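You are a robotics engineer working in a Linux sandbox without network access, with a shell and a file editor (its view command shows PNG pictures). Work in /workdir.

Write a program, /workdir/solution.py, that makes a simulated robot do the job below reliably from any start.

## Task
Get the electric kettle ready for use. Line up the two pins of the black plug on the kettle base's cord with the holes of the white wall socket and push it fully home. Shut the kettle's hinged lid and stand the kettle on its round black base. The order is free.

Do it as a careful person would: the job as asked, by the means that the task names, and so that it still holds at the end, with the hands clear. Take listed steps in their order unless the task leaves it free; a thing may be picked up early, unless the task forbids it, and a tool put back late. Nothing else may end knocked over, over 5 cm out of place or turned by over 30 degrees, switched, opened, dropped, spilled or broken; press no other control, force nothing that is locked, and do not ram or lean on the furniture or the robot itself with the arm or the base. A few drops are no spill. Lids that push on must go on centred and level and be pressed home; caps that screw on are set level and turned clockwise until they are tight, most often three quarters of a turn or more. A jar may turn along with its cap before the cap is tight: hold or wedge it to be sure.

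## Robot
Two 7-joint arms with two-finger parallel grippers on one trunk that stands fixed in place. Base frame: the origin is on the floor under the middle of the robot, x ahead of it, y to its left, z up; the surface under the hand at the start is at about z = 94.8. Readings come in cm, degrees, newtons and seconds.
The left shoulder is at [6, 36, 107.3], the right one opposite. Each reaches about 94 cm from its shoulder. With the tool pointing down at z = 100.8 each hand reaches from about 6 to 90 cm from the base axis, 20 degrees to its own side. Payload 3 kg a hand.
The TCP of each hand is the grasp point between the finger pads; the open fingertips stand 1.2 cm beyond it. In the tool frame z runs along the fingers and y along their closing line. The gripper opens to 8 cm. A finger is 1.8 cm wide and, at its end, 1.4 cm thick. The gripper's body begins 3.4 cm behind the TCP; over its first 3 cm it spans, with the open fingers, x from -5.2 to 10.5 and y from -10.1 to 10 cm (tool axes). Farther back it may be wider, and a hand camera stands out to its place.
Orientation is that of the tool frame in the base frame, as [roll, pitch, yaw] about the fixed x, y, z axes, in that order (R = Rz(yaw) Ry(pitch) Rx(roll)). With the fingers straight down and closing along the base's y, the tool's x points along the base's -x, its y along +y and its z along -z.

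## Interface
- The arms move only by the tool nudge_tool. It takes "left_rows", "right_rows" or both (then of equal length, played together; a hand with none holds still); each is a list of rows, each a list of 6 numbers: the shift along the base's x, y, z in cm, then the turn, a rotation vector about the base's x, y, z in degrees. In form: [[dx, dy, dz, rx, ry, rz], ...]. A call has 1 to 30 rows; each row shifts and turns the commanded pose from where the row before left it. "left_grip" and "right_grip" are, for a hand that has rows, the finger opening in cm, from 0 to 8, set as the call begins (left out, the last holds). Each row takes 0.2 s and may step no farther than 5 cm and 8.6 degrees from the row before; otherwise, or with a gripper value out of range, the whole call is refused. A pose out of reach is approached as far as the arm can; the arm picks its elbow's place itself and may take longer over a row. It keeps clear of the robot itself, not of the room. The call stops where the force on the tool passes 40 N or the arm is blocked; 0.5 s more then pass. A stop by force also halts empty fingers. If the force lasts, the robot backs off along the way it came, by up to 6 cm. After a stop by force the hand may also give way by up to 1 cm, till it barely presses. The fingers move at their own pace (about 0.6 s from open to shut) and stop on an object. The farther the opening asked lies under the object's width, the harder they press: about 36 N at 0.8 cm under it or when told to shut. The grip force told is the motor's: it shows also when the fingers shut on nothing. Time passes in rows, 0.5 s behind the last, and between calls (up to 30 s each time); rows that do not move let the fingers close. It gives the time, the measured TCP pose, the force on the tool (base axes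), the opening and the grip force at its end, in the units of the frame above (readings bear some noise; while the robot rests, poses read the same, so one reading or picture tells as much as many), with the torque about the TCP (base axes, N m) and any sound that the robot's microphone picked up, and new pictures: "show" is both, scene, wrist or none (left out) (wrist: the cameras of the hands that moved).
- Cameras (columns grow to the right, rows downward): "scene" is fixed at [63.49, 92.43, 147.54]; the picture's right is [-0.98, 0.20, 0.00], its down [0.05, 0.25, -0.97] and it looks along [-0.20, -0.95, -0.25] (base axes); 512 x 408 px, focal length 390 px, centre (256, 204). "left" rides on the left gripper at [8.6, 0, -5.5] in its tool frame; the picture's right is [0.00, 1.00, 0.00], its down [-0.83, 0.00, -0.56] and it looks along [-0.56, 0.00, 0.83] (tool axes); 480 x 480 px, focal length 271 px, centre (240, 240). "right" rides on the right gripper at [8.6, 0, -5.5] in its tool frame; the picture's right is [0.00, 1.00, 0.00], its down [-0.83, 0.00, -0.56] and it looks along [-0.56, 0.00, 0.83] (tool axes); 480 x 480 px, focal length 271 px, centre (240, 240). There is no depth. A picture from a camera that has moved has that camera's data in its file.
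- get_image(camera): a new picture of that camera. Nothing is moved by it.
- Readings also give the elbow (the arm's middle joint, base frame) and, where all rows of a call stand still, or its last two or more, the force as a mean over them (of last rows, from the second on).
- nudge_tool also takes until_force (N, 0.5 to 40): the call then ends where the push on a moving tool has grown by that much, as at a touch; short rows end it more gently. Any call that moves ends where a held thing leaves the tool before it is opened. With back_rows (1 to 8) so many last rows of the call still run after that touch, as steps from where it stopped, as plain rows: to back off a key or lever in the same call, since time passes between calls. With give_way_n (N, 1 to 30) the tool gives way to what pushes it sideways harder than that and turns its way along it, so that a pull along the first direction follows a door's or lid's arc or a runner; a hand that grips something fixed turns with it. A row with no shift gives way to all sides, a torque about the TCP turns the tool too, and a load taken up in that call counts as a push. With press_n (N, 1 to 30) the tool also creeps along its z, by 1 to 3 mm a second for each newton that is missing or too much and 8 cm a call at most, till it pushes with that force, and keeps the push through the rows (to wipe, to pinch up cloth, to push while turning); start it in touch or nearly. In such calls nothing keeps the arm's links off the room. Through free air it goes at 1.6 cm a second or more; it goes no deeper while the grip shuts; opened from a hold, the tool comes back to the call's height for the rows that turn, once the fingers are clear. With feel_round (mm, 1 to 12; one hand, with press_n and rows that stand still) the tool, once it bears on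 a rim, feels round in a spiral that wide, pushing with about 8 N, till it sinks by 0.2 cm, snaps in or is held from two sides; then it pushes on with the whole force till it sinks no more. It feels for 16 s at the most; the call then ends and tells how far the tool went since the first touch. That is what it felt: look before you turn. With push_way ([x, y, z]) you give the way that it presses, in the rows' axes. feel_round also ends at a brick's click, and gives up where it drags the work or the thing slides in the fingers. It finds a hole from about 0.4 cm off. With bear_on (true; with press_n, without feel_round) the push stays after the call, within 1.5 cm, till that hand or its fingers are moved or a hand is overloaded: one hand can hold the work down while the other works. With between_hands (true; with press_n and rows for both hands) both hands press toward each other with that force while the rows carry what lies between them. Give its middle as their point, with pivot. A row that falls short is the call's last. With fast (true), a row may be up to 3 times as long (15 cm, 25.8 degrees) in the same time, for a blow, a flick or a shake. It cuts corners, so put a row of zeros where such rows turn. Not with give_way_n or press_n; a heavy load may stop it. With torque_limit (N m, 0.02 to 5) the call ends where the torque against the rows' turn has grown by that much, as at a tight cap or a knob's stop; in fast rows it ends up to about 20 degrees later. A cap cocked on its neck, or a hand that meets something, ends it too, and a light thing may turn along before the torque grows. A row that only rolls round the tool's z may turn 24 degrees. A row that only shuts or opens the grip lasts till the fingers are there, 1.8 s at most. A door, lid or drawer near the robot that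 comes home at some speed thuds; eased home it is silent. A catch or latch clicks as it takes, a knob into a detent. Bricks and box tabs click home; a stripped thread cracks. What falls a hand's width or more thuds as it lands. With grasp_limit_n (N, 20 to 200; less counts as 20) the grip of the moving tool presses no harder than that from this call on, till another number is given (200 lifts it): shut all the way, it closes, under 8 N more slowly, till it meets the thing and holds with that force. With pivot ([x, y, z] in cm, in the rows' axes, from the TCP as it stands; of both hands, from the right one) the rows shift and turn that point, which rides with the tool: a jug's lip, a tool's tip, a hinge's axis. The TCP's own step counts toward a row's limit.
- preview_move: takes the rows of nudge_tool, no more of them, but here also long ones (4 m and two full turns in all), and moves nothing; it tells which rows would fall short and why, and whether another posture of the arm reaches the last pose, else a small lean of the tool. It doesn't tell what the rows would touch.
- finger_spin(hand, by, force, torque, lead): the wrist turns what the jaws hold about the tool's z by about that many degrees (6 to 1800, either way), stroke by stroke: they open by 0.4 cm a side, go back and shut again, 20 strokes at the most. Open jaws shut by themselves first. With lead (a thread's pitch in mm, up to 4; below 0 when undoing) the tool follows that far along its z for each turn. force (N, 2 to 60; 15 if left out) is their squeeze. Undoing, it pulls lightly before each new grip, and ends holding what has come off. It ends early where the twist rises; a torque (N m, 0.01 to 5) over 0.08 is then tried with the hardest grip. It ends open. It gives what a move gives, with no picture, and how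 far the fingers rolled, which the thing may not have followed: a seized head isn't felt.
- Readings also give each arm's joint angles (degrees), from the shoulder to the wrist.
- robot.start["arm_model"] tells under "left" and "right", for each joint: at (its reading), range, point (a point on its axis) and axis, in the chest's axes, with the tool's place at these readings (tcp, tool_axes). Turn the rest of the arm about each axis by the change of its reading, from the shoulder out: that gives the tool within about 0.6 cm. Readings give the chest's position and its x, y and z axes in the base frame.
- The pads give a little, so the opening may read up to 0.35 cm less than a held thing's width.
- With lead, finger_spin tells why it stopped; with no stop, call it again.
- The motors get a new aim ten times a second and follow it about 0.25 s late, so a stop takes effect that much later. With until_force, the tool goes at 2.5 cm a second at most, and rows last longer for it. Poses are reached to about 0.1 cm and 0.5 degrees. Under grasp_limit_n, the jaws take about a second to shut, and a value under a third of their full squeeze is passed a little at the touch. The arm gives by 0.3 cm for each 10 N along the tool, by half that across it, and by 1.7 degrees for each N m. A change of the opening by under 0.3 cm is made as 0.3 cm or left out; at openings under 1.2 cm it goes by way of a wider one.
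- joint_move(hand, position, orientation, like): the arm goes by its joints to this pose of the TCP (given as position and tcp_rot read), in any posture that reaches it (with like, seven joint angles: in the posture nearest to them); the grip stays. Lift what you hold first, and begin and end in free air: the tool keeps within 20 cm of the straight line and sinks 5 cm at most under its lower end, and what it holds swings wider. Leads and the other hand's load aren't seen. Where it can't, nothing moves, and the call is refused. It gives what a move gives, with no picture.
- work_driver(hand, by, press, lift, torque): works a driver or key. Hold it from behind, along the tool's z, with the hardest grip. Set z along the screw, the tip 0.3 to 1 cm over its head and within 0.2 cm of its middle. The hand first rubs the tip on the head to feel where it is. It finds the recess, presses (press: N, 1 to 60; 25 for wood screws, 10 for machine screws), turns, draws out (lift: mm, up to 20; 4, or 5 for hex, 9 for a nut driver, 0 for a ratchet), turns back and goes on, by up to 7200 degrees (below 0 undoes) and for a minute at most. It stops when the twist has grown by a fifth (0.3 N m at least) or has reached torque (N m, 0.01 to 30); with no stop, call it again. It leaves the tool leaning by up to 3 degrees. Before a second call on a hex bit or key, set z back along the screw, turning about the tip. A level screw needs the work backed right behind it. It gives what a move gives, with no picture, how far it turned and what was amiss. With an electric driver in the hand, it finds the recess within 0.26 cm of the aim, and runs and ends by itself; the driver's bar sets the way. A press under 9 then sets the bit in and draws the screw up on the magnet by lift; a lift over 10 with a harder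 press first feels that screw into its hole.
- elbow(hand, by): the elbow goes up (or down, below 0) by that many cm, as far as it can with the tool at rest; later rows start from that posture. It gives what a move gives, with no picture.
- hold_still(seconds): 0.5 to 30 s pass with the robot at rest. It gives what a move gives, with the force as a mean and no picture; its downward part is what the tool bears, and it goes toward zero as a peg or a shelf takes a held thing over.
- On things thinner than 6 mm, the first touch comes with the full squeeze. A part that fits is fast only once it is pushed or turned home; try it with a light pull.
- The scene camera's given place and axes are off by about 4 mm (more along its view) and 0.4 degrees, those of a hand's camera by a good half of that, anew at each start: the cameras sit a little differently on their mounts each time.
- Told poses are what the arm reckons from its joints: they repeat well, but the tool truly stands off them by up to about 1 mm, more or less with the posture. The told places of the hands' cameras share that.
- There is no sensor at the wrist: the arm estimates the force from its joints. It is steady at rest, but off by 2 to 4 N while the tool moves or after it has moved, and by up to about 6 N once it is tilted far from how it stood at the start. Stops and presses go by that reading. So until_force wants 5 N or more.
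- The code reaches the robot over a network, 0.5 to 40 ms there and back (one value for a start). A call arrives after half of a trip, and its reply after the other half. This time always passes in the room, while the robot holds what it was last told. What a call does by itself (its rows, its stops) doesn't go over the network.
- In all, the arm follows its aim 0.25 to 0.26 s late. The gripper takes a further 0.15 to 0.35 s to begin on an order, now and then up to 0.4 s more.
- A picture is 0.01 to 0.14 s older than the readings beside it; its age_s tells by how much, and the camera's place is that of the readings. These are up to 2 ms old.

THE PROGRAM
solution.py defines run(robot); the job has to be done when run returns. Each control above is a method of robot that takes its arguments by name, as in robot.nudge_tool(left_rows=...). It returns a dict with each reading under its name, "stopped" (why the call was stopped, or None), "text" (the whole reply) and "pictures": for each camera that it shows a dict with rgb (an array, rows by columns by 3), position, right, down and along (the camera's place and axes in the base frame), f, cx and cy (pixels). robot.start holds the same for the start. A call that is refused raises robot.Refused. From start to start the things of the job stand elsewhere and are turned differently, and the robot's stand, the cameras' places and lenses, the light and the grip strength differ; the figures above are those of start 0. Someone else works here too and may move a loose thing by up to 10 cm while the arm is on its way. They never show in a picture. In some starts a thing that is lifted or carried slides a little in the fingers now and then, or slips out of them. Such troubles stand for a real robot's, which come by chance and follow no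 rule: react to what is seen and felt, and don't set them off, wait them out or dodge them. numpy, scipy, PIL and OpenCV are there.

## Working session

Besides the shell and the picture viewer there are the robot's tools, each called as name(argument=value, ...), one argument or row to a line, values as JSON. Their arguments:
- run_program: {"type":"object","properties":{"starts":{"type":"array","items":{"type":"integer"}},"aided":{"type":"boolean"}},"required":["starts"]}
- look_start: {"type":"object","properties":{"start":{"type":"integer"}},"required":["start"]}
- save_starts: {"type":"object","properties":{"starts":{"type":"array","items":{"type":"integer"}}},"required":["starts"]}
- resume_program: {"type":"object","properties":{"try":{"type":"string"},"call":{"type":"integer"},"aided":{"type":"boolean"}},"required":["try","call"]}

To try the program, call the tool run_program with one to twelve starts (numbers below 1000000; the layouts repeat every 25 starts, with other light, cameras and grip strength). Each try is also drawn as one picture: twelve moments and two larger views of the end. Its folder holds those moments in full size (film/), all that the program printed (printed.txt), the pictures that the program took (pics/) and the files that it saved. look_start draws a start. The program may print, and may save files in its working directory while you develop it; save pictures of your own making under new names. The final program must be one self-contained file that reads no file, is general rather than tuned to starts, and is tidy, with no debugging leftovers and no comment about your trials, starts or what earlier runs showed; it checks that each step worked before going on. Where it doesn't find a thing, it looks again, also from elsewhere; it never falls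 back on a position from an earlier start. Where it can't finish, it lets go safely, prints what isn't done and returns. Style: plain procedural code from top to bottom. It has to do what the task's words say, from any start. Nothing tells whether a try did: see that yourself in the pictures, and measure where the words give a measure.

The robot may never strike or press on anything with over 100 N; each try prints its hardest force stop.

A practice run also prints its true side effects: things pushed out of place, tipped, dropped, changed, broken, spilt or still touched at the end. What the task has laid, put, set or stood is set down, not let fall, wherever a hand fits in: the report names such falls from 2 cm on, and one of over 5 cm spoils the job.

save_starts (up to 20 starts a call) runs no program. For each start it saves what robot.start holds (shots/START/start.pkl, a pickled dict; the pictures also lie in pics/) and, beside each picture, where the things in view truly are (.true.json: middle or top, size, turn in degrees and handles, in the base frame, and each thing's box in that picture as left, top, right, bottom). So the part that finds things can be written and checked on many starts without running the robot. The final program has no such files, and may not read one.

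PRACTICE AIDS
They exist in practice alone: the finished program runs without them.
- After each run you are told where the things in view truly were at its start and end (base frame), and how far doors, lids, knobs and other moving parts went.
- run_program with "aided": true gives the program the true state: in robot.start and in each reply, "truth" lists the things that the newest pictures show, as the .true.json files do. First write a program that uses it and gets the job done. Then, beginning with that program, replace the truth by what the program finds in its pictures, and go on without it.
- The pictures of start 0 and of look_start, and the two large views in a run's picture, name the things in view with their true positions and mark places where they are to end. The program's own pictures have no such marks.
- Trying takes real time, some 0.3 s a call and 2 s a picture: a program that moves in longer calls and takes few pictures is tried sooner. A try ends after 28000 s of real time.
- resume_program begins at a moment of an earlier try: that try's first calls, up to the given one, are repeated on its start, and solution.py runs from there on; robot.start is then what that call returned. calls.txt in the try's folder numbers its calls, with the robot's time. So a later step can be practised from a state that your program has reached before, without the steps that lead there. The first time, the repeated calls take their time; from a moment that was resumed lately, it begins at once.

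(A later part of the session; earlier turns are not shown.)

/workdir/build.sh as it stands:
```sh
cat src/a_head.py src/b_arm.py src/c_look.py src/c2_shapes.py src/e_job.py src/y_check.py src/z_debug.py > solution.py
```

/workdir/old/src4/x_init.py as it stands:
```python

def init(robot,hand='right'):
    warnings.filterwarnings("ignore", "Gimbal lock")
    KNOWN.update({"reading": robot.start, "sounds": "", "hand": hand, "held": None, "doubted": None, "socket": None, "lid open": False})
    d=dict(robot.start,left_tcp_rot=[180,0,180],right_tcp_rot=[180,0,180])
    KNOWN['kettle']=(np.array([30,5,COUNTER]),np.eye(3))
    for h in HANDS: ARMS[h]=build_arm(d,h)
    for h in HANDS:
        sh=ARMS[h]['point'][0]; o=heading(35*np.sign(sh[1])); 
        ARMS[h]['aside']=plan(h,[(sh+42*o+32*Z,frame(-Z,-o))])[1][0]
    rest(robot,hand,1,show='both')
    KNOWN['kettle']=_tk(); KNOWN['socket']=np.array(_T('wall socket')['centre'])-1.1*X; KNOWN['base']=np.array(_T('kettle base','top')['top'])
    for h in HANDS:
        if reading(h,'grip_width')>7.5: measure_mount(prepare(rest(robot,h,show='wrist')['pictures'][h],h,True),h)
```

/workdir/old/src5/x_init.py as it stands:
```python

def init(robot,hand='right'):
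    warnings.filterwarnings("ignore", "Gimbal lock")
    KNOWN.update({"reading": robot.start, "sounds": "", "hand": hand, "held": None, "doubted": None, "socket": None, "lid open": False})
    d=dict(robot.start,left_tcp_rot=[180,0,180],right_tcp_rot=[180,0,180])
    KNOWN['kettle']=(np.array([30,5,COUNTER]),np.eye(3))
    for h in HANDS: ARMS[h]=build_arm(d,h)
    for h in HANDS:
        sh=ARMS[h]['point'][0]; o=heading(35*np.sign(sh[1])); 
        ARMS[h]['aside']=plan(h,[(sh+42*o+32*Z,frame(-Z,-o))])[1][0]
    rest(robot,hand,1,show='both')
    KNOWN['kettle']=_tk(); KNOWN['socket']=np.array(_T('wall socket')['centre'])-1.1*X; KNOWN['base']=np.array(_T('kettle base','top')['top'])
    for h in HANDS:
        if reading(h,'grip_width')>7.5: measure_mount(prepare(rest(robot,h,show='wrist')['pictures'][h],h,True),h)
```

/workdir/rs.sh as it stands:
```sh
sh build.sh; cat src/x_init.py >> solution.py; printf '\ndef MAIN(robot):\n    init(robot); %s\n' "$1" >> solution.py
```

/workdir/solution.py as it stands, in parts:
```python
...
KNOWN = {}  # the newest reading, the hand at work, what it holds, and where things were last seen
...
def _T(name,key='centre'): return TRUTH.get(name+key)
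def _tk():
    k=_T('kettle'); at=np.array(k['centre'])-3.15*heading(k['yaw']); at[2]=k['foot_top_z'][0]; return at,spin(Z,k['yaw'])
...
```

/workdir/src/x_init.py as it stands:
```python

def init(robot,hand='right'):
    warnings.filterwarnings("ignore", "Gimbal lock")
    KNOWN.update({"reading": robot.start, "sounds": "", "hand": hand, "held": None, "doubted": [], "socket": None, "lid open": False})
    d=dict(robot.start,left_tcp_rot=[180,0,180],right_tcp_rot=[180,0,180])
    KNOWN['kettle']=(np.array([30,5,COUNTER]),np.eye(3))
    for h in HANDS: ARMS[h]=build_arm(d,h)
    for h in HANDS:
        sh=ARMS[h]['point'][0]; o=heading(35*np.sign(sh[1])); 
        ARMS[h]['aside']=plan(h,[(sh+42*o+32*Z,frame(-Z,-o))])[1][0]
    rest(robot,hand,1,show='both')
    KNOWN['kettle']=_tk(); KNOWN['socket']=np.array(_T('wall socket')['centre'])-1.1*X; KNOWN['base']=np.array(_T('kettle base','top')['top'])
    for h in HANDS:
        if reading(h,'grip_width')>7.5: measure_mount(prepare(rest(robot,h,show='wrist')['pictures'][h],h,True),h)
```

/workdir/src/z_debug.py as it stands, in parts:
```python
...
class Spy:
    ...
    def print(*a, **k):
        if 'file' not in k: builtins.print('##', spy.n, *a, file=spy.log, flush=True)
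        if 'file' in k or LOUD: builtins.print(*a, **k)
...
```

```bash
cd /workdir && cat src/y_check.py src/z_debug.py; cat ed.py sm.sh L.sh T.sh mo.sh; ls runs | tail -20
```

```text
# ---- dev: compare with the truth
HELP = False
def _T(name,key='centre'): return TRUTH.get(name+key)
def _tk():
    k=_T('kettle'); at=np.array(k['centre'])-3.15*heading(k['yaw']); at[2]=k['foot_top_z'][0]; return at,spin(Z,k['yaw'])
def _tp():
    t=_T('kettle plug'); return np.array(t['centre'])+.95*Z,spin(Z,t['yaw'])
def _wrap(name,after):
    f=globals()[name]
    def g(*a,**k):
        r=f(*a,**k)
        if TRUTH:
            x=after(r,*a)
            if x is not None and HELP: print('HELPED',name); return x
        return r
    globals()[name]=g
def _e(p,t): return np.round(p[0]-t[0],1),np.round(turn_between(t[1],p[1])@t[1])
def _fk(r,*a):
    e=_e(KNOWN['kettle'],_tk()); w=KNOWN['lid open']!=(_T('kettle lid')['now']>10)
    if w or norm(e[0])>.3 or norm(e[1])>2: print('E kettle',*e,'LID WRONG' if w else '')
def _sp(r,*a):
    d=[round(norm(p-_tp()[0])) for p in r[:4]]
    if not d or d[0]>2: print('E spot',d)
def _pl(r,*a): print('E plug %.2f'%r[0],*_e(r[1],_tp()),_T('kettle plug')['tilt'])
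def _ba(r,*a):
    t=np.array(_T('kettle base','top')['top'])
    if norm(r[1]-t)>.3 or r[0]<.55: print('E base %.2f'%r[0],(r[1]-t).round(1))
def _so(r,*a):
    t=np.array(_T('wall socket')['centre'])-1.1*X
    if norm(r[1]-t)>.3 or r[0]<.8: print('E socket %.2f'%r[0],(r[1]-t).round(1))
def _pb(r,*a):
    p=compose(tool_pose('right'),r[0]); t=np.array(_T('wall socket')['centre'])-1.1*X
    print('E inhand',(p[0]-.95*p[1][:,2]-_T('kettle plug')['centre']-(r[1]-t)).round(1),turn_between(SEATED,p[1]).round(0),_T('kettle plug')['tilt'])
for n,f in dict(find_kettle=_fk,spot_plug=_sp,plug_in_views=_pl,base_in=_ba,socket_in=_so,plug_before_socket=_pb).items(): _wrap(n,f)


# ---- development harness (not part of the final program)
import pickle, traceback, inspect
TRUTH = {}
_run = run
class Spy:
    def __init__(s, robot):
        s.r = robot; s.start = robot.start; s.Refused = robot.Refused; s.n = 0; s.shots = []; s.log = open('log.txt', 'w')
        s.seen(robot.start, 'start', {})
    def seen(s, r, name, kw):
        st = [f.function for f in inspect.stack(0)[2:]]
        st = [f for f in st[:st.index('run')] if f not in ('nudge', 'rest', 'call', 'g', 'attempt')][::-1] if 'run' in st else []
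        tr = r.get('truth') or []
        for t in tr: TRUTH[t['name'] + ('top' if 'top' in t else 'centre')] = t
        if 'clock' in r: s.last = {k: v for k, v in r.items() if k not in ('pictures', 'text', 'truth')}
        for c, p in (r.get('pictures') or {}).items():
            q = {k: v for k, v in p.items() if k != 'rgb'}
            q.update(png=cv2.imencode('.png', p['rgb'])[1], cam=c, n=s.n, stack=st, truth=dict(TRUTH), fresh=[t['name'] for t in tr], reading=s.last)
            s.shots.append(q)
        h = kw.get('hand') or ('left' if 'left_rows' in kw else 'right')
        if 'clock' in r:
            extra = ' '.join('%s%s/%s/%s' % (t['name'][-4:], t['centre'], t['yaw'], t['tilt']) for t in tr if t['name'] in ('kettle', 'kettle plug'))
            print(s.n, r['clock'], '>'.join(st), h[0], r[h + '_position'], np.round(r[h + '_joint angles']).astype(int).tolist(), 'F', r[h + '_force'], 'M', r[h + '_torque'], 'w', r[h + '_grip_width'], r.get('heard') or '', (r['stopped'] or '')[:90], extra, file=s.log, flush=True)
    def __getattr__(s, name):
        def call(**kw):
            s.n += 1
            try: r = getattr(s.r, name)(**kw)
            except s.Refused:
                s.n -= 1; print('REFUSED', {k: np.round(v, 1).tolist() for k, v in kw.items() if k in ('position', 'like')}); raise
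            s.seen(r, name, kw); return r
        return call
def run(robot):
    np.set_printoptions(precision=2, suppress=True)
    spy = Spy(robot)
    global print
    import builtins
    def print(*a, **k):
        if 'file' not in k: builtins.print('##', spy.n, *a, file=spy.log, flush=True)
        if 'file' in k or LOUD: builtins.print(*a, **k)
    try:
        MAIN(spy)
    except Exception:
        print(traceback.format_exc()); builtins.print('CRASH')
    finally:
        pickle.dump(spy.shots, open('shots.pkl', 'wb'))
MAIN = _run
LOUD = False
class F:
    def __init__(s,n): s.n='src/'+n; s.s=open(s.n).read()
    def sub(s,a,b):
        assert s.s.count(a)==1,(s.s.count(a),a); s.s=s.s.replace(a,b); s.w(); return s
    def cut(s,a,b,new):
        i=s.s.index(a); j=s.s.index(b,i) if b else len(s.s); s.s=s.s[:i]+new+s.s[j:]; s.w(); return s
    def w(s): open(s.n,'w').write(s.s)
A,B,C,C2,J,Yc=(F(n) for n in ('a_head.py','b_arm.py','c_look.py','c2_shapes.py','e_job.py','y_check.py'))
for d in $(ls -d runs/* | tail -$1); do echo "== $d: $(grep '^##' $d/log.txt | grep -E "${2:-.}" | cut -c4-${3:-130} | sed 's/  */ /g; s/\[ /[/g; s/ \]/]/g; s/\(\.[0-9][0-9]\)[0-9]*/\1/g; s/\.\([] ]\)/\1/g' | tr '\n' '|')"; done
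awk -v a=$2 -v b=$3 '($1>=a && $1<=b) || ($1=="##" && $2>=a && $2<=b)' runs/$1/log.txt | sed -E 's/^([0-9]+) [0-9.]+ ([a-z_]+>)*([a-z_]+>[a-z_]+) /\1 \3 /; s/, /,/g' | cut -c1-${4:-170}
awk -v a=$2 -v b=$3 '($1>=a && $1<=b && $1!="##")' runs/$1/log.txt | sed -E 's/^([0-9]+) [0-9.]+ [A-Za-z_>]*>([a-z_]+>[a-z_]+) r /\1 \2 /; s/, /,/g; s/\] \[[-0-9,]*\] F/] F/; s/ttle\[.*//; s/stopped.*  *plug/S plug/; s/ M \[[^]]*\]//; s/take_posture/tp/' | cut -c1-150
python -c "
from vd import *
S=shots('$1'); mounts(S); print('MOUNTS.update(%s)'%{k:v.round(4).tolist() for k,v in MOUNTS.items()})"
034_start545
034_start549
034_start574
035_start574
036_start574
037_start574
038_start574
039_start600
039_start605
039_start613
039_start616
039_start619
039_start620
039_start624
039_start649
040_start620
041_start620
042_start620
043_start620
044_start620
```

```bash
cd /workdir && cat runs/043_start620/log.txt | tail -20; python - <<'E'
s=open('src/x_init.py').read()
s=s.replace("KNOWN['base']=np.array(_T('kettle base','top')['top'])","KNOWN['base']=np.array(_T('kettle base','top')['top']) if _T('kettle base','top') else np.array(_T('kettle base')['centre'])+.6*Z if _T('kettle base') else np.array([80,-10,96.5])")
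s=s.replace("KNOWN['kettle']=_tk();","KNOWN['kettle']=_tk() if _T('kettle') else KNOWN['kettle'];")
open('src/x_init.py','w').write(s)
E
sh rs.sh "$(sh mo.sh 039_start620); KNOWN['held']='plug'; insert_plug(robot, compose(invert(tool_pose('right')), (KNOWN['socket']-5*X, SEATED))); release(robot,'right',8); glide(robot,'right',tool_pose('right')[0]-6*X+Z); plug_gap(robot)"; tail -5 solution.py
```

```text
0 172.2  r [88.73, -31.4, 103.73] [-29, 47, 40, 79, -150, 17, -56] F [1.2, -0.9, -1.2] M [-0.33, 0.01, -0.05] w 3.55   plug[90.4, -31.4, 103.2]/-91.0/77 ttle[32.5, 8.1, 104.6]/57.0/0
1 172.9 MAIN>init r [88.72, -31.4, 103.73] [-29, 47, 40, 79, -150, 17, -56] F [1.1, -1.0, -1.2] M [-0.31, 0.01, -0.04] w 3.55   plug[90.4, -31.4, 103.2]/-91.0/77 ttle[32.5, 8.1, 104.6]/57.0/0
## 1 Traceback (most recent call last):
  File "solution.py", line 1439, in run
    MAIN(spy)
    ~~~~^^^^^
  File "solution.py", line 1462, in MAIN
    init(robot); MOUNTS.update({'right': [0.0644, 0.1402, 0.0122], 'left': [0.0227, -0.1908, -0.2458]}); KNOWN['held']='plug'; insert_plug(robot, compose(invert(tool_pose('right')), (KNOWN['socket']-5*X, SEATED))); release(robot,'right',8); glide(robot,'right',tool_pose('right')[0]-6*X+Z); plug_gap(robot)
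    ~~~~^^^^^^^
  File "solution.py", line 1457, in init
    KNOWN['kettle']=_tk(); KNOWN['socket']=np.array(_T('wall socket')['centre'])-1.1*X; KNOWN['base']=np.array(_T('kettle base','top')['top'])
                                                                                                               ~~~~~~~~~~~~~~~~~~~~~~~^^^^^^^
TypeError: 'NoneType' object is not subscriptable

    for h in HANDS:
        if reading(h,'grip_width')>7.5: measure_mount(prepare(rest(robot,h,show='wrist')['pictures'][h],h,True),h)

def MAIN(robot):
    init(robot); MOUNTS.update({'right': [0.0644, 0.1402, 0.0122], 'left': [0.0227, -0.1908, -0.2458]}); KNOWN['held']='plug'; insert_plug(robot, compose(invert(tool_pose('right')), (KNOWN['socket']-5*X, SEATED))); release(robot,'right',8); glide(robot,'right',tool_pose('right')[0]-6*X+Z); plug_gap(robot)
```

resume_program(
  try="039_start620",
  call=93,
  aided=true,
)

```text
start 620: the program ran to its end; ended at 297 s after 69 calls; force stops 1, the hardest at 42 N; side effects: none; picture: runs/045_start620/film.png
truly, at the start (base frame, cm): kettle plug middle [71.7, -30.9, 96.9], turned 12.0 degrees; wall socket middle [95.2, -31.5, 103.6], turned -90.0 degrees; kettle lid middle [33.6, 9.9, 120.4], turned to 81.8 degrees (shut 0.0, open 82.0); kettle middle [32.5, 8.1, 104.6], turned 58.0 degrees; kettle base top [83.3, -17.0, 96.5], turned -169.0 degrees
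truly, at the end (base frame, cm): kettle plug middle [92.6, -31.5, 103.8], turned -90.0 degrees; wall socket middle [95.2, -31.5, 103.6], turned -90.0 degrees; kettle lid middle [30.9, 5.7, 114.7], turned to -0.0 degrees (shut 0.0, open 82.0); kettle middle [32.5, 8.1, 104.6], turned 57.0 degrees; kettle base top [83.4, -17.6, 96.5], turned -151.0 degrees; kettle base cord middle [85.1, -30.4, 96.9]; teacup middle [102.0, -24.5, 113.1], turned -50.0 degrees; teacup middle [102.0, -37.0, 113.1], turned -40.0 degrees; kettle base middle [83.4, -17.6, 95.9], turned -151.0 degrees; kitchen scale middle [80.0, -45.0, 95.7], turned -90.0 degrees; tumbler middle [113.0, -30.0, 114.6], turned -90.0 degrees; tumbler middle [113.0, -20.5, 114.6], turned -90.0 degrees; dish cloth middle [58.2, -37.2, 94.9], its own corners [[47.8, -26.3, 95.1], [47.2, -47.0, 94.9], [68.1, -47.7, 94.9], [68.6, -27.0, 94.9]], 100% lying open; funnel middle [85.0, 3.0, 101.0], turned -90.0 degrees; breaded croquette middle [56.5, -13.0, 96.2]; light switch rocker middle [93.4, -57.0, 134.3], turned to 7.0 degrees (shut -7.0, open 7.0)
truly, parts that move: kettle lid turns from 0 (shut) to 82 (open) degrees: 81.8 at the start, -0 to 81.8 on the way, -0 at the end; light switch rocker turns from -7 (shut) to 7 (open) degrees: 7 at the start, 7 to 7 on the way, 7 at the end
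```

```bash
cd /workdir && sh sm.sh 1 . 200; sh T.sh 045_start620 1 70
```

```text
== runs/045_start620: 5 E inhand [-0.1 0 0.1] [0 11 -1] 77|5 pitch 6|10 E inhand [-0.1 -0 0.2] [0 6 0] 83|10 pitch 6|13 went [0.95 0.07 0.08] [2 1.5 1.5]|14 FEEL [0.97 0.02 0.33] None|18 E inhand [-0.1 0 0.1] [-2 8 -0] 81|18 pitch 8|22 E inhand [-0.2 0 0.1] [0 8 0] 81|22 pitch 8|25 went [0.74 0.03 0.09] [0.3 -0.4 1.5]|26 FEEL [0.75 0.01 0.18] stopped in row 5 (right hand): it sank and bears again, or is held from two sides; the commanded pose is now the measured one|33 pushed [-37.3 -3.6 2.6]|41 pushed [-36.8 -5.3 1.6]|48 pushed [-37.4 -5.4 -1.6]|59 pushed [-35.5 -2.6 -1.1]|69 plug_gap 0.92 [1.29 0.01 -0.33] [-0.13 4.81 0.63]|
1 172.9 MAIN>init r [88.72,-31.4,103.73] F [1.2,-0.9,-1.2] w 3.55   plug[90.4,-31.4,103.2]/-91.0/77 
2 174.7 MAIN>init l [40.44,60.12,139.27] F [0.9,-0.7,0.3] w 7.97   plug[90.4,-31.4,103.2]/-91.0/77 
3 plug_before_socket>snap [88.72,-31.41,103.72] F [1.2,-0.9,-1.2] w 3.55   plug[90.4,-31.4,103.2]/-91.0/77 
4 plug_before_socket>glide [87.85,-31.14,103.69] F [1.4,-1.2,-1.1] w 3.55   plug[89.5,-31.1,103.1]/-91.0/77 
5 plug_before_socket>snap [87.83,-31.09,103.72] F [3.0,-1.9,-0.8] w 3.55   plug[89.5,-31.1,103.2]/-91.0/77 
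6 follow>tp [88.3,-31.27,104.02] F [0.8,-0.6,-0.1] w 3.55   plug[90.0,-31.2,103.6]/-91.0/80 
7 line_up>glide [88.97,-31.65,104.07] F [0.3,-0.4,0.6] w 3.55   plug[90.7,-31.6,103.7]/-90.0/83 
8 plug_before_socket>snap [88.91,-31.6,104.1] F [0.8,-1.4,0.2] w 3.55   plug[90.6,-31.5,103.8]/-90.0/83 
9 plug_before_socket>glide [88.09,-31.31,104.13] F [2.2,-3.6,-0.7] w 3.55   plug[89.8,-31.3,103.8]/-90.0/83 
10 plug_before_socket>snap [88.09,-31.27,104.1] F [2.0,-3.7,-0.6] w 3.55   plug[89.8,-31.2,103.7]/-90.0/83 
11 line_up>glide [89.8,-31.61,104.08] F [1.6,-1.3,-1.5] w 3.55   plug[91.5,-31.6,103.7]/-90.0/83 
12 enter_holes>glide [90.57,-31.54,104.21] F [0.4,-0.4,2.2] w 3.55   plug[92.3,-31.5,103.8]/-90.0/83 
13 enter_holes>glide [90.75,-31.54,104.16] F [2.0,1.5,1.5] w 3.55  S plug[92.5,-31.5,103.8]/-90.0/84 
14 insert_plug>enter_holes [90.77,-31.59,104.41] F [-5.7,10.2,-6.8] w 3.55   plug[92.4,-31.5,103.9]/-89.0/80 
15 insert_plug>glide [89.11,-32.46,104.93] F [3.4,-1.6,-1.3] w 3.55   plug[90.8,-32.4,104.5]/-90.0/81 
16 plug_before_socket>snap [89.11,-32.44,104.93] F [3.3,-1.5,-1.4] w 3.55   plug[90.8,-32.4,104.5]/-90.0/81 
17 plug_before_socket>glide [88.18,-32.11,104.94] F [2.6,-3.6,-0.9] w 3.55   plug[89.8,-32.1,104.5]/-90.0/81 
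18 plug_before_socket>snap [88.18,-32.11,104.93] F [2.4,-3.8,-0.8] w 3.55   plug[89.8,-32.1,104.5]/-90.0/81 
19 line_up>glide [88.97,-31.55,104.24] F [3.0,-1.3,-1.0] w 3.55   plug[90.7,-31.5,103.8]/-90.0/81 
20 plug_before_socket>snap [88.93,-31.52,104.26] F [2.2,-2.4,-0.3] w 3.55   plug[90.6,-31.5,103.8]/-90.0/81 
21 plug_before_socket>glide [88.01,-31.25,104.25] F [3.2,-2.3,0.6] w 3.55   plug[89.7,-31.2,103.8]/-90.0/81 
22 plug_before_socket>snap [88.02,-31.24,104.25] F [3.2,-2.4,0.7] w 3.55   plug[89.7,-31.2,103.8]/-90.0/81 
23 line_up>glide [89.97,-31.59,104.28] F [1.8,-0.5,-0.3] w 3.55   plug[91.6,-31.5,103.8]/-90.0/81 
24 enter_holes>glide [90.7,-31.56,104.37] F [0.3,-2.7,0.7] w 3.55   plug[92.4,-31.5,103.9]/-90.0/81 
25 enter_holes>glide [90.71,-31.56,104.37] F [0.3,-0.4,1.5] w 3.55  S plug[92.4,-31.5,103.9]/-90.0/81 
26 insert_plug>enter_holes [90.72,-31.58,104.46] F [-0.3,-0.2,1.1] w 3.55  S plug[92.4,-31.5,104.0]/-89.0/79 
27 insert_plug>push_home [90.72,-31.58,104.47] F [-6.5,-0.6,1.4] w 3.55   plug[92.4,-31.5,104.0]/-89.0/79 
28 insert_plug>push_home [90.75,-31.58,104.47] F [-13.9,-1.0,1.1] w 3.55   plug[92.4,-31.5,104.0]/-89.0/79 
29 insert_plug>push_home [90.75,-31.58,104.48] F [-20.4,-1.2,1.3] w 3.55   plug[92.4,-31.5,104.0]/-89.0/79 
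30 insert_plug>push_home [90.83,-31.58,104.49] F [-27.3,-2.0,1.9] w 3.55   plug[92.5,-31.5,104.0]/-89.0/79 
31 insert_plug>push_home [90.85,-31.57,104.49] F [-30.4,-3.0,2.1] w 3.55   plug[92.5,-31.5,104.0]/-89.0/79 
32 insert_plug>push_home [90.86,-31.57,104.5] F [-33.5,-3.6,2.1] w 3.55   plug[92.5,-31.5,104.0]/-89.0/79 
33 insert_plug>push_home [90.87,-31.57,104.51] F [-37.3,-3.6,2.6] w 3.55   plug[92.5,-31.5,104.0]/-89.0/78 
34 insert_plug>push_home [90.87,-31.57,104.5] F [-23.7,-2.5,1.7] w 3.55   plug[92.5,-31.5,104.0]/-89.0/78 
35 insert_plug>rock_plug [90.81,-31.61,104.23] F [-9.0,-3.1,-1.0] w 3.55   plug[92.5,-31.5,103.8]/-89.0/83 
36 insert_plug>push_home [90.82,-31.61,104.24] F [-15.5,-3.4,-0.2] w 3.55   plug[92.5,-31.5,103.8]/-89.0/83 
37 insert_plug>push_home [90.89,-31.59,104.24] F [-20.5,-3.8,0.3] w 3.55   plug[92.6,-31.5,103.8]/-89.0/83 
38 insert_plug>push_home [90.92,-31.59,104.24] F [-26.5,-4.1,0.9] w 3.55   plug[92.6,-31.5,103.8]/-89.0/83 
39 insert_plug>push_home [90.93,-31.59,104.24] F [-29.9,-4.9,1.0] w 3.55   plug[92.6,-31.5,103.8]/-89.0/83 
40 insert_plug>push_home [90.94,-31.59,104.24] F [-34.0,-4.7,1.5] w 3.55   plug[92.6,-31.5,103.8]/-89.0/82 
41 insert_plug>push_home [90.94,-31.59,104.24] F [-36.8,-5.3,1.6] w 3.55   plug[92.6,-31.5,103.8]/-89.0/82 
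42 insert_plug>push_home [90.94,-31.59,104.23] F [-23.2,-4.5,0.7] w 3.55   plug[92.6,-31.5,103.8]/-89.0/83 
43 insert_plug>rock_plug [90.97,-31.58,104.22] F [-10.2,-2.4,-2.4] w 3.55   plug[92.6,-31.5,103.8]/-89.0/83 
44 insert_plug>push_home [90.97,-31.58,104.23] F [-20.1,-3.6,-1.8] w 3.55   plug[92.6,-31.5,103.8]/-89.0/83 
45 insert_plug>push_home [90.98,-31.58,104.24] F [-26.0,-5.0,-1.6] w 3.55   plug[92.6,-31.5,103.8]/-89.0/83 
46 insert_plug>push_home [90.99,-31.58,104.24] F [-30.1,-4.8,-1.6] w 3.55   plug[92.6,-31.5,103.8]/-89.0/83 
47 insert_plug>push_home [91.0,-31.58,104.24] F [-33.2,-5.6,-1.4] w 3.55   plug[92.6,-31.5,103.8]/-89.0/83 
48 insert_plug>push_home [91.01,-31.58,104.25] F [-37.4,-5.4,-1.6] w 3.55   plug[92.6,-31.5,103.8]/-89.0/83 
49 insert_plug>push_home [91.01,-31.58,104.23] F [-20.2,-3.6,-1.8] w 3.55   plug[92.6,-31.5,103.8]/-89.0/83 
50 insert_plug>rock_plug [91.0,-31.59,104.29] F [-8.7,0.4,-6.9] w 3.55   plug[92.6,-31.5,103.8]/-89.0/83 
51 insert_plug>push_home [91.01,-31.59,104.29] F [-14.8,-0.9,-6.7] w 3.55   plug[92.6,-31.5,103.8]/-89.0/82 
52 insert_plug>push_home [91.01,-31.59,104.3] F [-22.3,-1.2,-6.8] w 3.55   plug[92.6,-31.5,103.8]/-89.0/82 
53 insert_plug>push_home [91.02,-31.59,104.32] F [-33.2,-2.8,-7.3] w 3.55   plug[92.6,-31.5,103.8]/-89.0/82 
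54 insert_plug>push_home [91.02,-31.59,104.31] F [-4.0,-0.4,-0.1] w 3.55  S plug[92.6,-31.5,103.8]/-89.0/82 
55 insert_plug>push_home [91.02,-31.59,104.32] F [-10.0,0.2,-0.6] w 3.55   plug[92.6,-31.5,103.8]/-89.0/82 
56 insert_plug>push_home [91.02,-31.59,104.32] F [-17.3,-0.3,-0.9] w 3.55   plug[92.6,-31.5,103.8]/-89.0/82 
57 insert_plug>push_home [91.03,-31.59,104.33] F [-28.2,-2.1,-1.2] w 3.55   plug[92.6,-31.5,103.9]/-89.0/82 
58 insert_plug>push_home [91.03,-31.59,104.34] F [-31.1,-3.0,-1.1] w 3.55   plug[92.6,-31.5,103.9]/-89.0/82 
59 insert_plug>push_home [91.03,-31.59,104.34] F [-35.5,-2.6,-1.1] w 3.55   plug[92.6,-31.5,103.9]/-89.0/82 
60 insert_plug>push_home [91.03,-31.59,104.33] F [-17.1,-0.7,-0.6] w 3.55   plug[92.6,-31.5,103.8]/-89.0/82 
61 284.8 MAIN>release r [91.03,-31.57,104.33] F [2.5,-0.1,-0.6] w 8.0   plug[92.6,-31.5,103.8]/-90.0/85 
62 286.4 MAIN>glide r [85.54,-31.57,105.19] F [3.0,-2.1,0.1] w 8.0   plug[92.6,-31.5,103.8]/-90.0/85 
63 travel>tp [82.15,-29.48,106.85] F [0.8,-2.5,-0.5] w 8.0   plug[92.6,-31.5,103.8]/-90.0/85 
64 look>snap [82.15,-29.46,106.83] F [0.4,-1.7,0.3] w 8.0   plug[92.6,-31.5,103.8]/-90.0/85 
65 travel>tp [82.63,-33.78,108.1] F [2.4,-1.6,-0.6] w 8.0   plug[92.6,-31.5,103.8]/-90.0/85 
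66 look>snap [82.63,-33.77,108.1] F [1.2,-1.2,-1.0] w 8.0   plug[92.6,-31.5,103.8]/-90.0/85 
67 travel>tp [88.53,-33.51,114.1] F [3.0,-1.7,-0.3] w 8.0   plug[92.6,-31.5,103.8]/-90.0/85 
68 travel>tp [85.98,-27.52,111.7] F [0.0,-2.2,-0.2] w 8.0   plug[92.6,-31.5,103.8]/-90.0/85 
69 look>snap [85.99,-27.56,111.73] F [0.1,-2.5,0.4] w 8.0   plug[92.6,-31.5,103.8]/-90.0/85 
```

```bash
cd /workdir && sh rs.sh "$(sh mo.sh 039_start620); print(attempt(robot,plug_in,2))"; tail -1 solution.py
```

```text
    init(robot); MOUNTS.update({'right': [0.0644, 0.1402, 0.0122], 'left': [0.0227, -0.1908, -0.2458]}); print(attempt(robot,plug_in,2))
```

resume_program(
  try="045_start620",
  call=69,
  aided=true,
)

```text
start 620: the program ran to its end; ended at 732 s after 271 calls; force stops 0; side effects: none; picture: runs/046_start620/film.png
truly, at the start (base frame, cm): kettle plug middle [71.7, -30.9, 96.9], turned 12.0 degrees; wall socket middle [95.2, -31.5, 103.6], turned -90.0 degrees; kettle lid middle [33.6, 9.9, 120.4], turned to 81.8 degrees (shut 0.0, open 82.0); kettle middle [32.5, 8.1, 104.6], turned 58.0 degrees; kettle base top [83.3, -17.0, 96.5], turned -169.0 degrees
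truly, at the end (base frame, cm): kettle plug middle [74.3, -34.7, 96.4], turned 85.0 degrees; wall socket middle [95.2, -31.5, 103.6], turned -90.0 degrees; kettle lid middle [30.9, 5.7, 114.7], turned to -0.0 degrees (shut 0.0, open 82.0); kettle middle [32.5, 8.1, 104.6], turned 57.0 degrees; kettle base top [82.7, -16.6, 96.5], turned -174.0 degrees; kettle base cord middle [76.4, -29.9, 98.2]; dish cloth middle [58.2, -37.2, 94.9], its own corners [[47.8, -26.3, 95.1], [47.2, -47.0, 94.9], [68.1, -47.7, 94.9], [68.6, -27.0, 94.9]], 100% lying open; kitchen scale tare button middle [71.4, -50.5, 96.7], slid to -0.0 (shut 0.0, open 0.2); kitchen scale middle [80.0, -45.1, 95.7], turned -90.0 degrees; kettle base middle [82.7, -16.6, 95.9], turned -174.0 degrees; breaded croquette middle [56.5, -13.0, 96.2]; steel pan middle [56.5, -5.0, 96.8], turned -90.0 degrees; breaded croquette middle [56.6, -2.3, 96.2]; breaded croquette middle [55.7, 3.0, 96.2]; funnel middle [85.0, 3.0, 101.0], turned -90.0 degrees; light switch rocker middle [93.4, -57.0, 134.3], turned to 7.0 degrees (shut -7.0, open 7.0)
truly, parts that move: kettle lid turns from 0 (shut) to 82 (open) degrees: 81.8 at the start, -0 to 81.8 on the way, -0 at the end; kettle switch turns from 0 (shut) to 14 (open) degrees: 0 at the start, 0 to 0 on the way, 0 at the end; soap pump slides from 0 (shut) to 14 (open) mm: -0 at the start, -0 to -0 on the way, -0 at the end; spray bottle trigger turns from 0 (shut) to 20 (open) degrees: -0 at the start, -0 to -0 on the way, -0 at the end; kitchen scale tare button slides from 0 (shut) to 2 (open) mm: -0 at the start, -0 to -0 on the way, -0 at the end; light switch rocker turns from -7 (shut) to 7 (open) degrees: 7 at the start, 7 to 7 on the way, 7 at the end
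```

```bash
cd /workdir && sh sm.sh 1 . 200; sh T.sh 046_start620 1 50
```

```text
== runs/046_start620: 10 plug_gap 0.10 [-1.42 -0.13 -0.08] [1.61 -7.31 1.46]|29 plug total [1 0.71] up [-0.05 0.08 1]|29 E plug 1.00 [-0 -0.1 0.1] [5 3 0] 6|59 E inhand [-0.1 0 0.1] [0 13 -0] 76|59 pitch 6|65 E inhand [-0.2 0 0.1] [-0 6 0] 83|65 pitch 6|68 went [0.87 0.08 0.1] [-0.1 -1 3.6]|69 FEEL [0.9 0.07 0.4] None|73 plug_before_socket 0.48 0.99 [0.15 0.04 -0.24]|73 E inhand [-0.1 0 0.2] [3 9 -0] 80|73 pitch 6|78 E inhand [-0.1 0 0.2] [-0 6 0] 83|78 pitch 6|81 went [0.96 -0.03 0.07] [1 -2.5 2.5]|82 FEEL [0.98 -0.1 0.42] None|106 TROUBLE plug_in the pins did not go into the holes|116 plug_gap 0.12 [-1.26 0.09 -0.08] [-0.29 -5.59 -0.97]|125 E spot [14, 4, 6, 2]|136 plug total [0.22 0.19] up [-0.78 0.17 0.6]|136 E plug 0.22 [14.4 -4 -0.1] [6 53 12] 45|136 E spot [8, 1, 21, 4]|145 plug total [0.35 0.32] up [-0.71 0.16 0.69]|145 E plug 0.35 [3.2 7.4 0.2] [-10 47 45] 45|145 E spot [4, 26, 2, 23]|154 plug total [0.85 0.77] up [-0.06 -0.71 0.7]|154 E plug 0.85 [-0.6 0.1 -0.2] [-46 4 -1] 45|187 E spot [14, 5, 12, 6]|196 plug total [0.16 0.15] up [0.79 0.02 0.61]|196 E plug 0.16 [15.6 -5.8 -0.2] [45 -38 90] 45|205 plug total [0.73 0.6] up [0.01 -0.74 0.67]|205 E plug 0.73 [-0.7 0.2 -0.2] [-48 -1 0] 45|236 E spot [4, 14, 51, 11]|247 plug total [0.86 0.79] up [-0.06 -0.71 0.7]|247 E plug 0.86 [-0.6 0.2 -0.3] [-45 4 -1] 45|269 TROUBLE plug_in the plug cannot be grasped as it lies|271 the plug cannot be grasped as it lies|
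1 143.9 MAIN>init r [70.96,-31.01,101.7] F [0.2,2.2,-1.4] w 8.0   plug[71.7,-30.9,96.9]/12.0/6 
2 144.8 MAIN>init r [70.96,-31.01,101.7] F [0.4,2.0,-1.4] w 8.0   plug[71.7,-30.9,96.9]/12.0/6 
3 146.5 MAIN>init l [40.41,60.11,139.27] F [-0.3,-0.9,0.2] w 7.97   plug[71.7,-30.9,96.9]/12.0/6 
4 travel>tp [86.14,-33.54,112.54] F [1.9,-3.2,-1.0] w 8.0   plug[71.7,-30.9,96.9]/12.0/6 
5 look>snap [86.13,-33.52,112.55] F [1.9,-3.1,-0.9] w 8.0   plug[71.7,-30.9,96.9]/12.0/6 
6 travel>tp [87.3,-37.78,111.24] F [1.7,0.1,1.4] w 8.0   plug[71.7,-30.9,96.9]/12.0/6 
7 look>snap [87.3,-37.83,111.22] F [1.4,0.8,0.6] w 8.0   plug[71.7,-30.9,96.9]/12.0/6 
8 travel>tp [86.92,-31.21,106.8] F [1.0,-1.9,1.0] w 8.0   plug[71.7,-30.9,96.9]/12.0/6 
9 travel>tp [86.84,-25.74,111.23] F [2.0,-1.9,0.8] w 8.0   plug[71.7,-30.9,96.9]/12.0/6 
10 look>snap [86.85,-25.67,111.23] F [-0.6,-0.3,-0.1] w 8.0   plug[71.7,-30.9,96.9]/12.0/6 
11 grasp_plug>find_plug [86.85,-25.67,111.23] F [-0.5,-0.3,-0.1] w 8.0   plug[71.7,-30.9,96.9]/12.0/6 
12 travel>tp [67.66,-20.66,120.64] F [0.8,-0.7,-2.1] w 8.0   plug[71.7,-30.9,96.9]/12.0/6 
13 look>snap [67.7,-20.69,120.63] F [0.1,-1.7,-1.6] w 8.0   plug[71.7,-30.9,96.9]/12.0/6 
14 travel>tp [65.01,-25.18,120.85] F [-1.1,0.7,-1.3] w 8.0   plug[71.7,-30.9,96.9]/12.0/6 
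15 travel>tp [60.16,-32.75,119.84] F [1.2,1.8,-0.7] w 8.0   plug[71.7,-30.9,96.9]/12.0/6 
16 look>snap [60.18,-32.74,119.81] F [1.6,1.2,-1.3] w 8.0   plug[71.7,-30.9,96.9]/12.0/6 
17 travel>tp [68.11,-41.87,120.92] F [-0.2,1.1,-3.3] w 8.0   plug[71.7,-30.9,96.9]/12.0/6 
18 look>snap [68.09,-41.86,120.94] F [-0.3,1.3,-3.2] w 8.0   plug[71.7,-30.9,96.9]/12.0/6 
19 travel>tp [71.14,-27.98,123.31] F [-0.6,-0.1,-1.4] w 8.0   plug[71.7,-30.9,96.9]/12.0/6 
20 look>snap [71.13,-27.91,123.29] F [-0.4,-1.8,-0.4] w 8.0   plug[71.7,-30.9,96.9]/12.0/6 
21 travel>tp [70.62,-27.03,107.04] F [0.8,0.5,-1.4] w 8.0   plug[71.7,-30.9,96.9]/12.0/6 
22 look>snap [70.64,-27.06,107.08] F [0.5,1.4,-1.5] w 8.0   plug[71.7,-30.9,96.9]/12.0/6 
23 travel>tp [70.76,-23.71,104.91] F [1.3,0.1,-1.5] w 8.0   plug[71.7,-30.9,96.9]/12.0/6 
24 look>snap [70.77,-23.71,104.9] F [1.4,0.1,-1.6] w 8.0   plug[71.7,-30.9,96.9]/12.0/6 
25 travel>tp [70.11,-26.31,104.99] F [0.0,-0.4,-1.7] w 8.0   plug[71.7,-30.9,96.9]/12.0/6 
26 travel>tp [66.71,-29.38,106.5] F [0.0,-1.9,-0.7] w 8.0   plug[71.7,-30.9,96.9]/12.0/6 
27 look>snap [66.72,-29.4,106.51] F [0.1,-1.5,0.2] w 8.0   plug[71.7,-30.9,96.9]/12.0/6 
28 travel>tp [70.38,-33.79,107.49] F [-0.8,0.1,-1.0] w 8.0   plug[71.7,-30.9,96.9]/12.0/6 
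29 look>snap [70.4,-33.83,107.5] F [0.0,0.2,-0.4] w 8.0   plug[71.7,-30.9,96.9]/12.0/6 
30 travel>tp [70.38,-32.42,104.14] F [-1.5,0.6,-1.6] w 8.0   plug[71.7,-30.9,96.9]/12.0/6 
31 travel>tp [70.94,-31.09,101.69] F [-1.6,0.1,-1.8] w 8.0   plug[71.7,-30.9,96.9]/12.0/6 
32 check_plug>snap [70.91,-31.08,101.68] F [-0.8,1.7,-2.0] w 8.0   plug[71.7,-30.9,96.9]/12.0/6 
33 grasp_plug>pick_plug [70.91,-31.08,101.68] F [-0.9,1.6,-1.9] w 4.4   plug[71.7,-30.9,96.9]/12.0/6 
34 reach>glide [71.71,-30.76,100.79] F [0.1,-1.2,-0.9] w 4.4   plug[71.7,-30.9,96.9]/12.0/6 
35 reach>glide [71.7,-31.06,98.42] F [0.8,0.2,0.9] w 4.4   plug[71.7,-30.9,96.9]/12.0/6 
36 pick_plug>take [71.71,-31.06,98.47] F [0.5,0.3,-0.1] w 3.58   plug[71.6,-30.9,96.9]/13.0/6 
37 follow>tp [71.04,-31.06,100.92] F [1.9,0.3,-2.4] w 3.58   plug[70.9,-30.9,99.4]/13.0/6 
38 follow>tp [71.63,-30.93,101.12] F [1.5,0.8,-1.3] w 3.58   plug[71.6,-30.8,99.6]/33.0/4 
39 follow>tp [72.23,-30.82,101.21] F [1.4,-0.8,-2.1] w 3.58   plug[72.3,-30.8,99.7]/53.0/4 
40 follow>tp [72.79,-30.71,101.39] F [2.6,-1.1,-1.8] w 3.58   plug[72.9,-30.7,99.9]/72.0/6 
41 follow>tp [73.4,-30.59,101.48] F [-0.5,-1.4,1.3] w 3.57   plug[73.6,-30.6,99.9]/91.0/9 
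42 follow>tp [73.96,-30.38,101.6] F [1.6,-0.7,0.0] w 3.55   plug[74.3,-30.4,100.1]/110.0/14 
43 follow>tp [74.5,-30.29,101.7] F [-0.2,-2.6,0.4] w 3.57   plug[75.0,-30.3,100.2]/129.0/19 
44 follow>tp [75.14,-30.18,101.83] F [0.9,-0.7,-0.4] w 3.57   plug[75.7,-30.2,100.4]/148.0/23 
45 follow>tp [75.77,-30.11,101.99] F [2.0,-0.3,1.2] w 3.57   plug[76.4,-30.2,100.6]/170.0/27 
46 follow>tp [76.32,-29.99,102.14] F [0.8,-0.1,0.4] w 3.57   plug[77.1,-30.0,100.8]/-168.0/31 
47 follow>tp [76.92,-29.82,102.14] F [0.5,-1.2,-0.9] w 3.57   plug[77.7,-29.8,100.9]/-145.0/35 
48 follow>tp [77.53,-29.75,102.31] F [0.5,0.8,0.1] w 3.57   plug[78.4,-29.8,101.1]/-124.0/38 
49 follow>tp [78.12,-29.6,102.4] F [0.5,-2.8,0.4] w 3.57   plug[79.1,-29.6,101.2]/-106.0/42 
50 follow>tp [78.7,-29.46,102.51] F [-0.1,-1.1,-1.1] w 3.57   plug[79.7,-29.4,101.4]/-91.0/45 
```

```bash
cd /workdir && sh L.sh 046_start620 48 84 230 | sed 's/ttle\[.*//'; python - <<'E'
import dbg,inspect
print(inspect.getsource(dbg))
E
```

```text
48 223.5 MAIN>plug_in>fetch_plug>follow>take_posture r [77.53,-29.75,102.31] [-50,41,63,102,-40,38,-118] F [0.5,0.8,0.1] M [-0.21,0.01,-0.24] w 3.57   plug[78.4,-29.8,101.1]/-124.0/38 
49 224.6 MAIN>plug_in>fetch_plug>follow>take_posture r [78.12,-29.6,102.4] [-47,41,62,99,-47,42,-131] F [0.5,-2.8,0.4] M [0.37,-0.04,0.02] w 3.57   plug[79.1,-29.6,101.2]/-106.0/42 
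50 225.6 MAIN>plug_in>fetch_plug>follow>take_posture r [78.7,-29.46,102.51] [-43,39,59,98,-53,43,-143] F [-0.1,-1.1,-1.1] M [0.2,-0.07,-0.18] w 3.57   plug[79.7,-29.4,101.4]/-91.0/45 
51 227.1 MAIN>plug_in>fetch_plug>follow>take_posture r [80.35,-29.84,102.71] [-44,40,57,98,-62,35,-138] F [-0.5,0.2,-0.4] M [-0.13,-0.11,-0.07] w 3.57   plug[81.4,-29.8,101.3]/-92.0/38 
52 228.1 MAIN>plug_in>fetch_plug>follow>take_posture r [82.03,-30.16,102.85] [-41,40,52,97,-70,27,-131] F [2.1,-1.3,-0.4] M [-0.1,0.26,-0.08] w 3.55   plug[83.2,-30.1,101.6]/-91.0/45 
53 229.0 MAIN>plug_in>fetch_plug>follow>take_posture r [83.62,-30.45,103.0] [-35,40,44,95,-81,18,-119] F [-0.3,-0.3,-1.8] M [-0.03,-0.17,-0.14] w 3.55   plug[85.0,-30.5,101.9]/-91.0/53 
54 230.2 MAIN>plug_in>fetch_plug>follow>take_posture r [85.24,-30.79,103.21] [-31,41,38,90,-97,13,-103] F [1.1,1.8,2.8] M [-0.06,0.32,-0.26] w 3.55   plug[86.7,-30.8,102.3]/-91.0/60 
55 231.5 MAIN>plug_in>fetch_plug>follow>take_posture r [86.85,-31.15,103.45] [-27,43,34,83,-120,10,-80] F [2.1,-1.2,-0.9] M [-0.1,-0.03,-0.07] w 3.55   plug[88.4,-31.1,102.7]/-91.0/68 
56 232.8 MAIN>plug_in>fetch_plug>follow>take_posture r [88.53,-31.49,103.64] [-28,47,38,78,-143,14,-62] F [-1.1,-2.1,-1.2] M [-0.05,0.05,0.05] w 3.55   plug[90.2,-31.5,103.1]/-91.0/76 
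57 233.7 MAIN>plug_in>fetch_plug>insert_plug>line_up>plug_before_socket>snap r [88.53,-31.49,103.64] [-28,47,38,78,-143,14,-62] F [-1.0,-2.0,-1.6] M [-0.06,0.01,0.04] w 3.55   plug[90.2,-31.5,103.1]/-91.0/76 
58 234.7 MAIN>plug_in>fetch_plug>insert_plug>line_up>plug_before_socket>glide r [87.68,-31.22,103.6] [-29,45,39,81,-145,16,-60] F [2.4,-1.9,-0.1] M [-0.11,-0.09,-0.02] w 3.55   plug[89.3,-31.2,103.1]/-91.0/76 
59 235.6 MAIN>plug_in>fetch_plug>insert_plug>line_up>plug_before_socket>snap r [87.68,-31.2,103.59] [-29,45,39,81,-144,16,-60] F [2.3,-2.0,0.0] M [-0.12,-0.09,-0.03] w 3.55   plug[89.3,-31.2,103.1]/-91.0/76 
## 59 E inhand [-0.1  0.   0.1] [ 0. 13. -0.] 76
## 59 pitch 6
60 240.2 MAIN>plug_in>fetch_plug>insert_plug>line_up>follow>take_posture r [88.01,-31.25,103.8] [-30,46,41,81,-150,17,-56] F [0.8,-1.9,1.2] M [-0.2,0.16,-0.18] w 3.55   plug[89.7,-31.3,103.4]/-91.0/78 
61 241.0 MAIN>plug_in>fetch_plug>insert_plug>line_up>follow>take_posture r [88.44,-31.41,103.95] [-31,48,43,81,-155,19,-53] F [0.8,-2.7,0.6] M [-0.16,0.13,-0.01] w 3.55   plug[90.1,-31.4,103.6]/-90.0/80 
62 241.9 MAIN>plug_in>fetch_plug>insert_plug>line_up>glide r [88.87,-31.55,104.05] [-32,49,45,81,-160,21,-50] F [-0.8,-2.6,-0.8] M [-0.17,0.06,-0.02] w 3.55   plug[90.5,-31.5,103.8]/-90.0/83 
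63 242.8 MAIN>plug_in>fetch_plug>insert_plug>line_up>plug_before_socket>snap r [88.87,-31.56,104.07] [-32,49,45,81,-160,21,-50] F [-0.8,-2.3,-0.8] M [-0.18,0.07,-0.04] w 3.55   plug[90.5,-31.5,103.8]/-90.0/83 
64 243.7 MAIN>plug_in>fetch_plug>insert_plug>line_up>plug_before_socket>glide r [88.08,-31.3,104.1] [-33,47,46,83,-160,22,-49] F [0.6,-1.4,-1.2] M [-0.11,-0.07,-0.09] w 3.55   plug[89.8,-31.3,103.8]/-90.0/83 
65 244.6 MAIN>plug_in>fetch_plug>insert_plug>line_up>plug_before_socket>snap r [88.07,-31.25,104.08] [-33,47,46,83,-160,22,-49] F [0.7,-1.3,-1.1] M [-0.12,-0.06,-0.11] w 3.55   plug[89.8,-31.2,103.8]/-90.0/83 
## 65 E inhand [-0.2  0.   0.1] [-0.  6.  0.] 83
## 65 pitch 6
66 249.2 MAIN>plug_in>fetch_plug>insert_plug>line_up>glide r [89.88,-31.63,103.97] [-30,51,44,77,-160,20,-51] F [-0.5,0.0,-0.6] M [-0.18,0.12,-0.23] w 3.55   plug[91.6,-31.6,103.7]/-90.0/83 
67 250.9 MAIN>plug_in>fetch_plug>insert_plug>enter_holes>glide r [90.67,-31.55,104.1] [-29,52,44,74,-159,19,-52] F [-0.5,-0.5,2.5] M [-0.2,-0.15,-0.14] w 3.55   plug[92.3,-31.5,103.8]/-90.0/83 
68 252.6 MAIN>plug_in>fetch_plug>insert_plug>enter_holes>glide r [90.75,-31.55,104.07] [-29,52,44,74,-160,20,-52] F [-0.1,-1.0,3.6] M [-0.35,-0.1,-0.14] w 3.55  stopped in row 6 (right hand): the force on the tool changed by as mu
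## 68 went [0.87 0.08 0.1 ] [-0.1 -1.   3.6]
69 269.5 MAIN>plug_in>fetch_plug>insert_plug>enter_holes r [90.78,-31.56,104.37] [-26,51,38,72,-152,14,-54] F [-5.9,5.5,-4.0] M [-1.2,0.17,-0.53] w 3.55   plug[92.4,-31.5,103.9]/-90.0/80 
## 69 FEEL [0.9  0.07 0.4 ] None
70 271.0 MAIN>plug_in>fetch_plug>insert_plug>glide r [89.13,-31.92,104.74] [-30,48,41,78,-156,17,-49] F [0.9,-1.2,1.0] M [-0.11,0.03,-0.14] w 3.54   plug[90.7,-31.9,104.3]/-90.0/80 
71 271.9 MAIN>plug_in>fetch_plug>insert_plug>line_up>plug_before_socket>snap r [89.14,-31.89,104.71] [-29,48,41,78,-156,17,-49] F [1.0,-1.0,1.1] M [-0.11,0.02,-0.17] w 3.54   plug[90.8,-31.8,104.3]/-90.0/80 
72 272.8 MAIN>plug_in>fetch_plug>insert_plug>line_up>plug_before_socket>glide r [88.2,-31.63,104.7] [-30,46,42,81,-156,18,-47] F [2.4,-0.1,0.9] M [-0.16,0.1,-0.36] w 3.54   plug[89.8,-31.6,104.3]/-90.0/80 
73 273.7 MAIN>plug_in>fetch_plug>insert_plug>line_up>plug_before_socket>snap r [88.21,-31.63,104.66] [-30,46,42,81,-156,18,-47] F [2.5,-0.3,0.9] M [-0.15,0.08,-0.35] w 3.54   plug[89.8,-31.6,104.2]/-90.0/80 
## 73 plug_before_socket 0.48846577688952936 0.9997341742054965 [ 0.15  0.04 -0.24]
## 73 E inhand [-0.1  0.   0.2] [ 3.  9. -0.] 80
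## 73 pitch 6
74 278.1 MAIN>plug_in>fetch_plug>insert_plug>line_up>follow>take_posture r [88.56,-31.56,104.39] [-32,48,45,81,-158,20,-49] F [1.9,-0.3,0.3] M [-0.08,0.27,-0.17] w 3.54   plug[90.2,-31.5,104.0]/-90.0/81 
75 278.9 MAIN>plug_in>fetch_plug>insert_plug>line_up>glide r [88.96,-31.58,104.13] [-32,49,46,81,-162,22,-48] F [1.9,-0.4,-0.3] M [-0.08,0.22,-0.2] w 3.54   plug[90.6,-31.5,103.8]/-90.0/83 
76 279.8 MAIN>plug_in>fetch_plug>insert_plug>line_up>plug_before_socket>snap r [88.95,-31.57,104.15] [-32,49,46,81,-162,22,-48] F [1.3,-0.7,-0.1] M [-0.11,0.21,-0.18] w 3.54   plug[90.6,-31.5,103.8]/-90.0/83 
77 280.8 MAIN>plug_in>fetch_plug>insert_plug>line_up>plug_before_socket>glide r [88.18,-31.31,104.15] [-33,48,46,83,-163,23,-47] F [1.3,-1.7,0.9] M [-0.19,0.11,-0.2] w 3.54   plug[89.8,-31.3,103.8]/-90.0/83 
78 281.7 MAIN>plug_in>fetch_plug>insert_plug>line_up>plug_before_socket>snap r [88.07,-31.24,104.14] [-33,47,46,84,-163,23,-47] F [2.8,-0.6,0.6] M [-0.22,0.0,-0.26] w 3.54   plug[89.7,-31.2,103.8]/-90.0/83 
## 78 E inhand [-0.1  0.   0.2] [-0.  6.  0.] 83
## 78 pitch 6
79 287.3 MAIN>plug_in>fetch_plug>insert_plug>line_up>glide r [89.88,-31.51,104.05] [-30,51,44,77,-161,20,-49] F [1.2,-1.4,-1.0] M [-0.08,-0.15,0.0] w 3.54   plug[91.6,-31.5,103.7]/-90.0/83 
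80 289.0 MAIN>plug_in>fetch_plug>insert_plug>enter_holes>glide r [90.68,-31.58,104.15] [-29,52,44,74,-160,19,-50] F [0.9,-1.5,2.2] M [-0.19,-0.02,0.03] w 3.54   plug[92.3,-31.5,103.8]/-90.0/83 
81 290.6 MAIN>plug_in>fetch_plug>insert_plug>enter_holes>glide r [90.84,-31.54,104.12] [-29,52,44,74,-161,20,-50] F [1.0,-2.5,2.5] M [-0.24,-0.08,0.12] w 3.54  stopped in row 5 (right hand): the force on the tool changed by as muc
## 81 went [ 0.96 -0.03  0.07] [ 1.  -2.5  2.5]
82 307.8 MAIN>plug_in>fetch_plug>insert_plug>enter_holes r [90.86,-31.61,104.47] [-25,51,36,70,-150,12,-55] F [-3.3,7.8,-9.8] M [-0.36,0.49,0.13] w 3.55   plug[92.5,-31.5,104.0]/-89.0/78 
## 82 FEEL [ 0.98 -0.1   0.42] None
83 309.3 MAIN>plug_in>fetch_plug>insert_plug>glide r [89.2,-32.46,105.26] [-29,47,39,77,-154,15,-50] F [2.7,-2.4,-0.6] M [0.03,-0.13,0.0] w 3.55   plug[90.8,-32.4,104.8]/-89.0/79 
84 310.8 MAIN>plug_in>fetch_plug>glide r [87.16,-32.5,105.27] [-32,43,41,84,-157,17,-46] F [2.5,-0.7,-0.8] M [-0.11,-0.15,-0.34] w 3.55   plug[88.8,-32.4,104.8]/-89.0/79 
import warnings; warnings.simplefilter('ignore')
from lib import *
from solution import *
import solution as M
np.set_printoptions(precision=1,suppress=True,linewidth=170)
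def setup(n):
    d,T=load(n); d=dict(d)
    KNOWN.update({"reading": d, "sounds": "", "hand": None, "held": None, "socket": None, "lid open": False})
    k=T['kettle']; at=np.array(k['centre'])-3.15*heading(k['yaw']); at[2]=COUNTER
    KNOWN['kettle']=at,spin(Z,k['yaw'])
    for h in HANDS: ARMS[h]=build_arm(d,h)
    for h in HANDS:
        sh=ARMS[h]['point'][0]; o=heading(35*np.sign(sh[1])); 
        ARMS[h]['aside']=d[h+'_joint angles']=plan(h,[(sh+42*o+32*Z,frame(-Z,-o))])[1][0]
    KNOWN['socket']=np.array(T['wall socket']['centre'])-1.1*X
    KNOWN['base']=np.array(T['kettle base top']['top'])
    t=T['kettle plug']
    return d,T,(np.array(t['centre'])+.95*Z,spin(Z,t['yaw']))
def why(h,poses,at_kettle=False):
    out=[]
    for p,R in poses:
        q=postures(ARMS[h],p,R)
        out.append('%d:%.0f/%.1f'%(len(q),strain(h,q,at_kettle).min(),clearance(h,q,at_kettle).max()) if len(q) else '-')
    return ' '.join(out)
```

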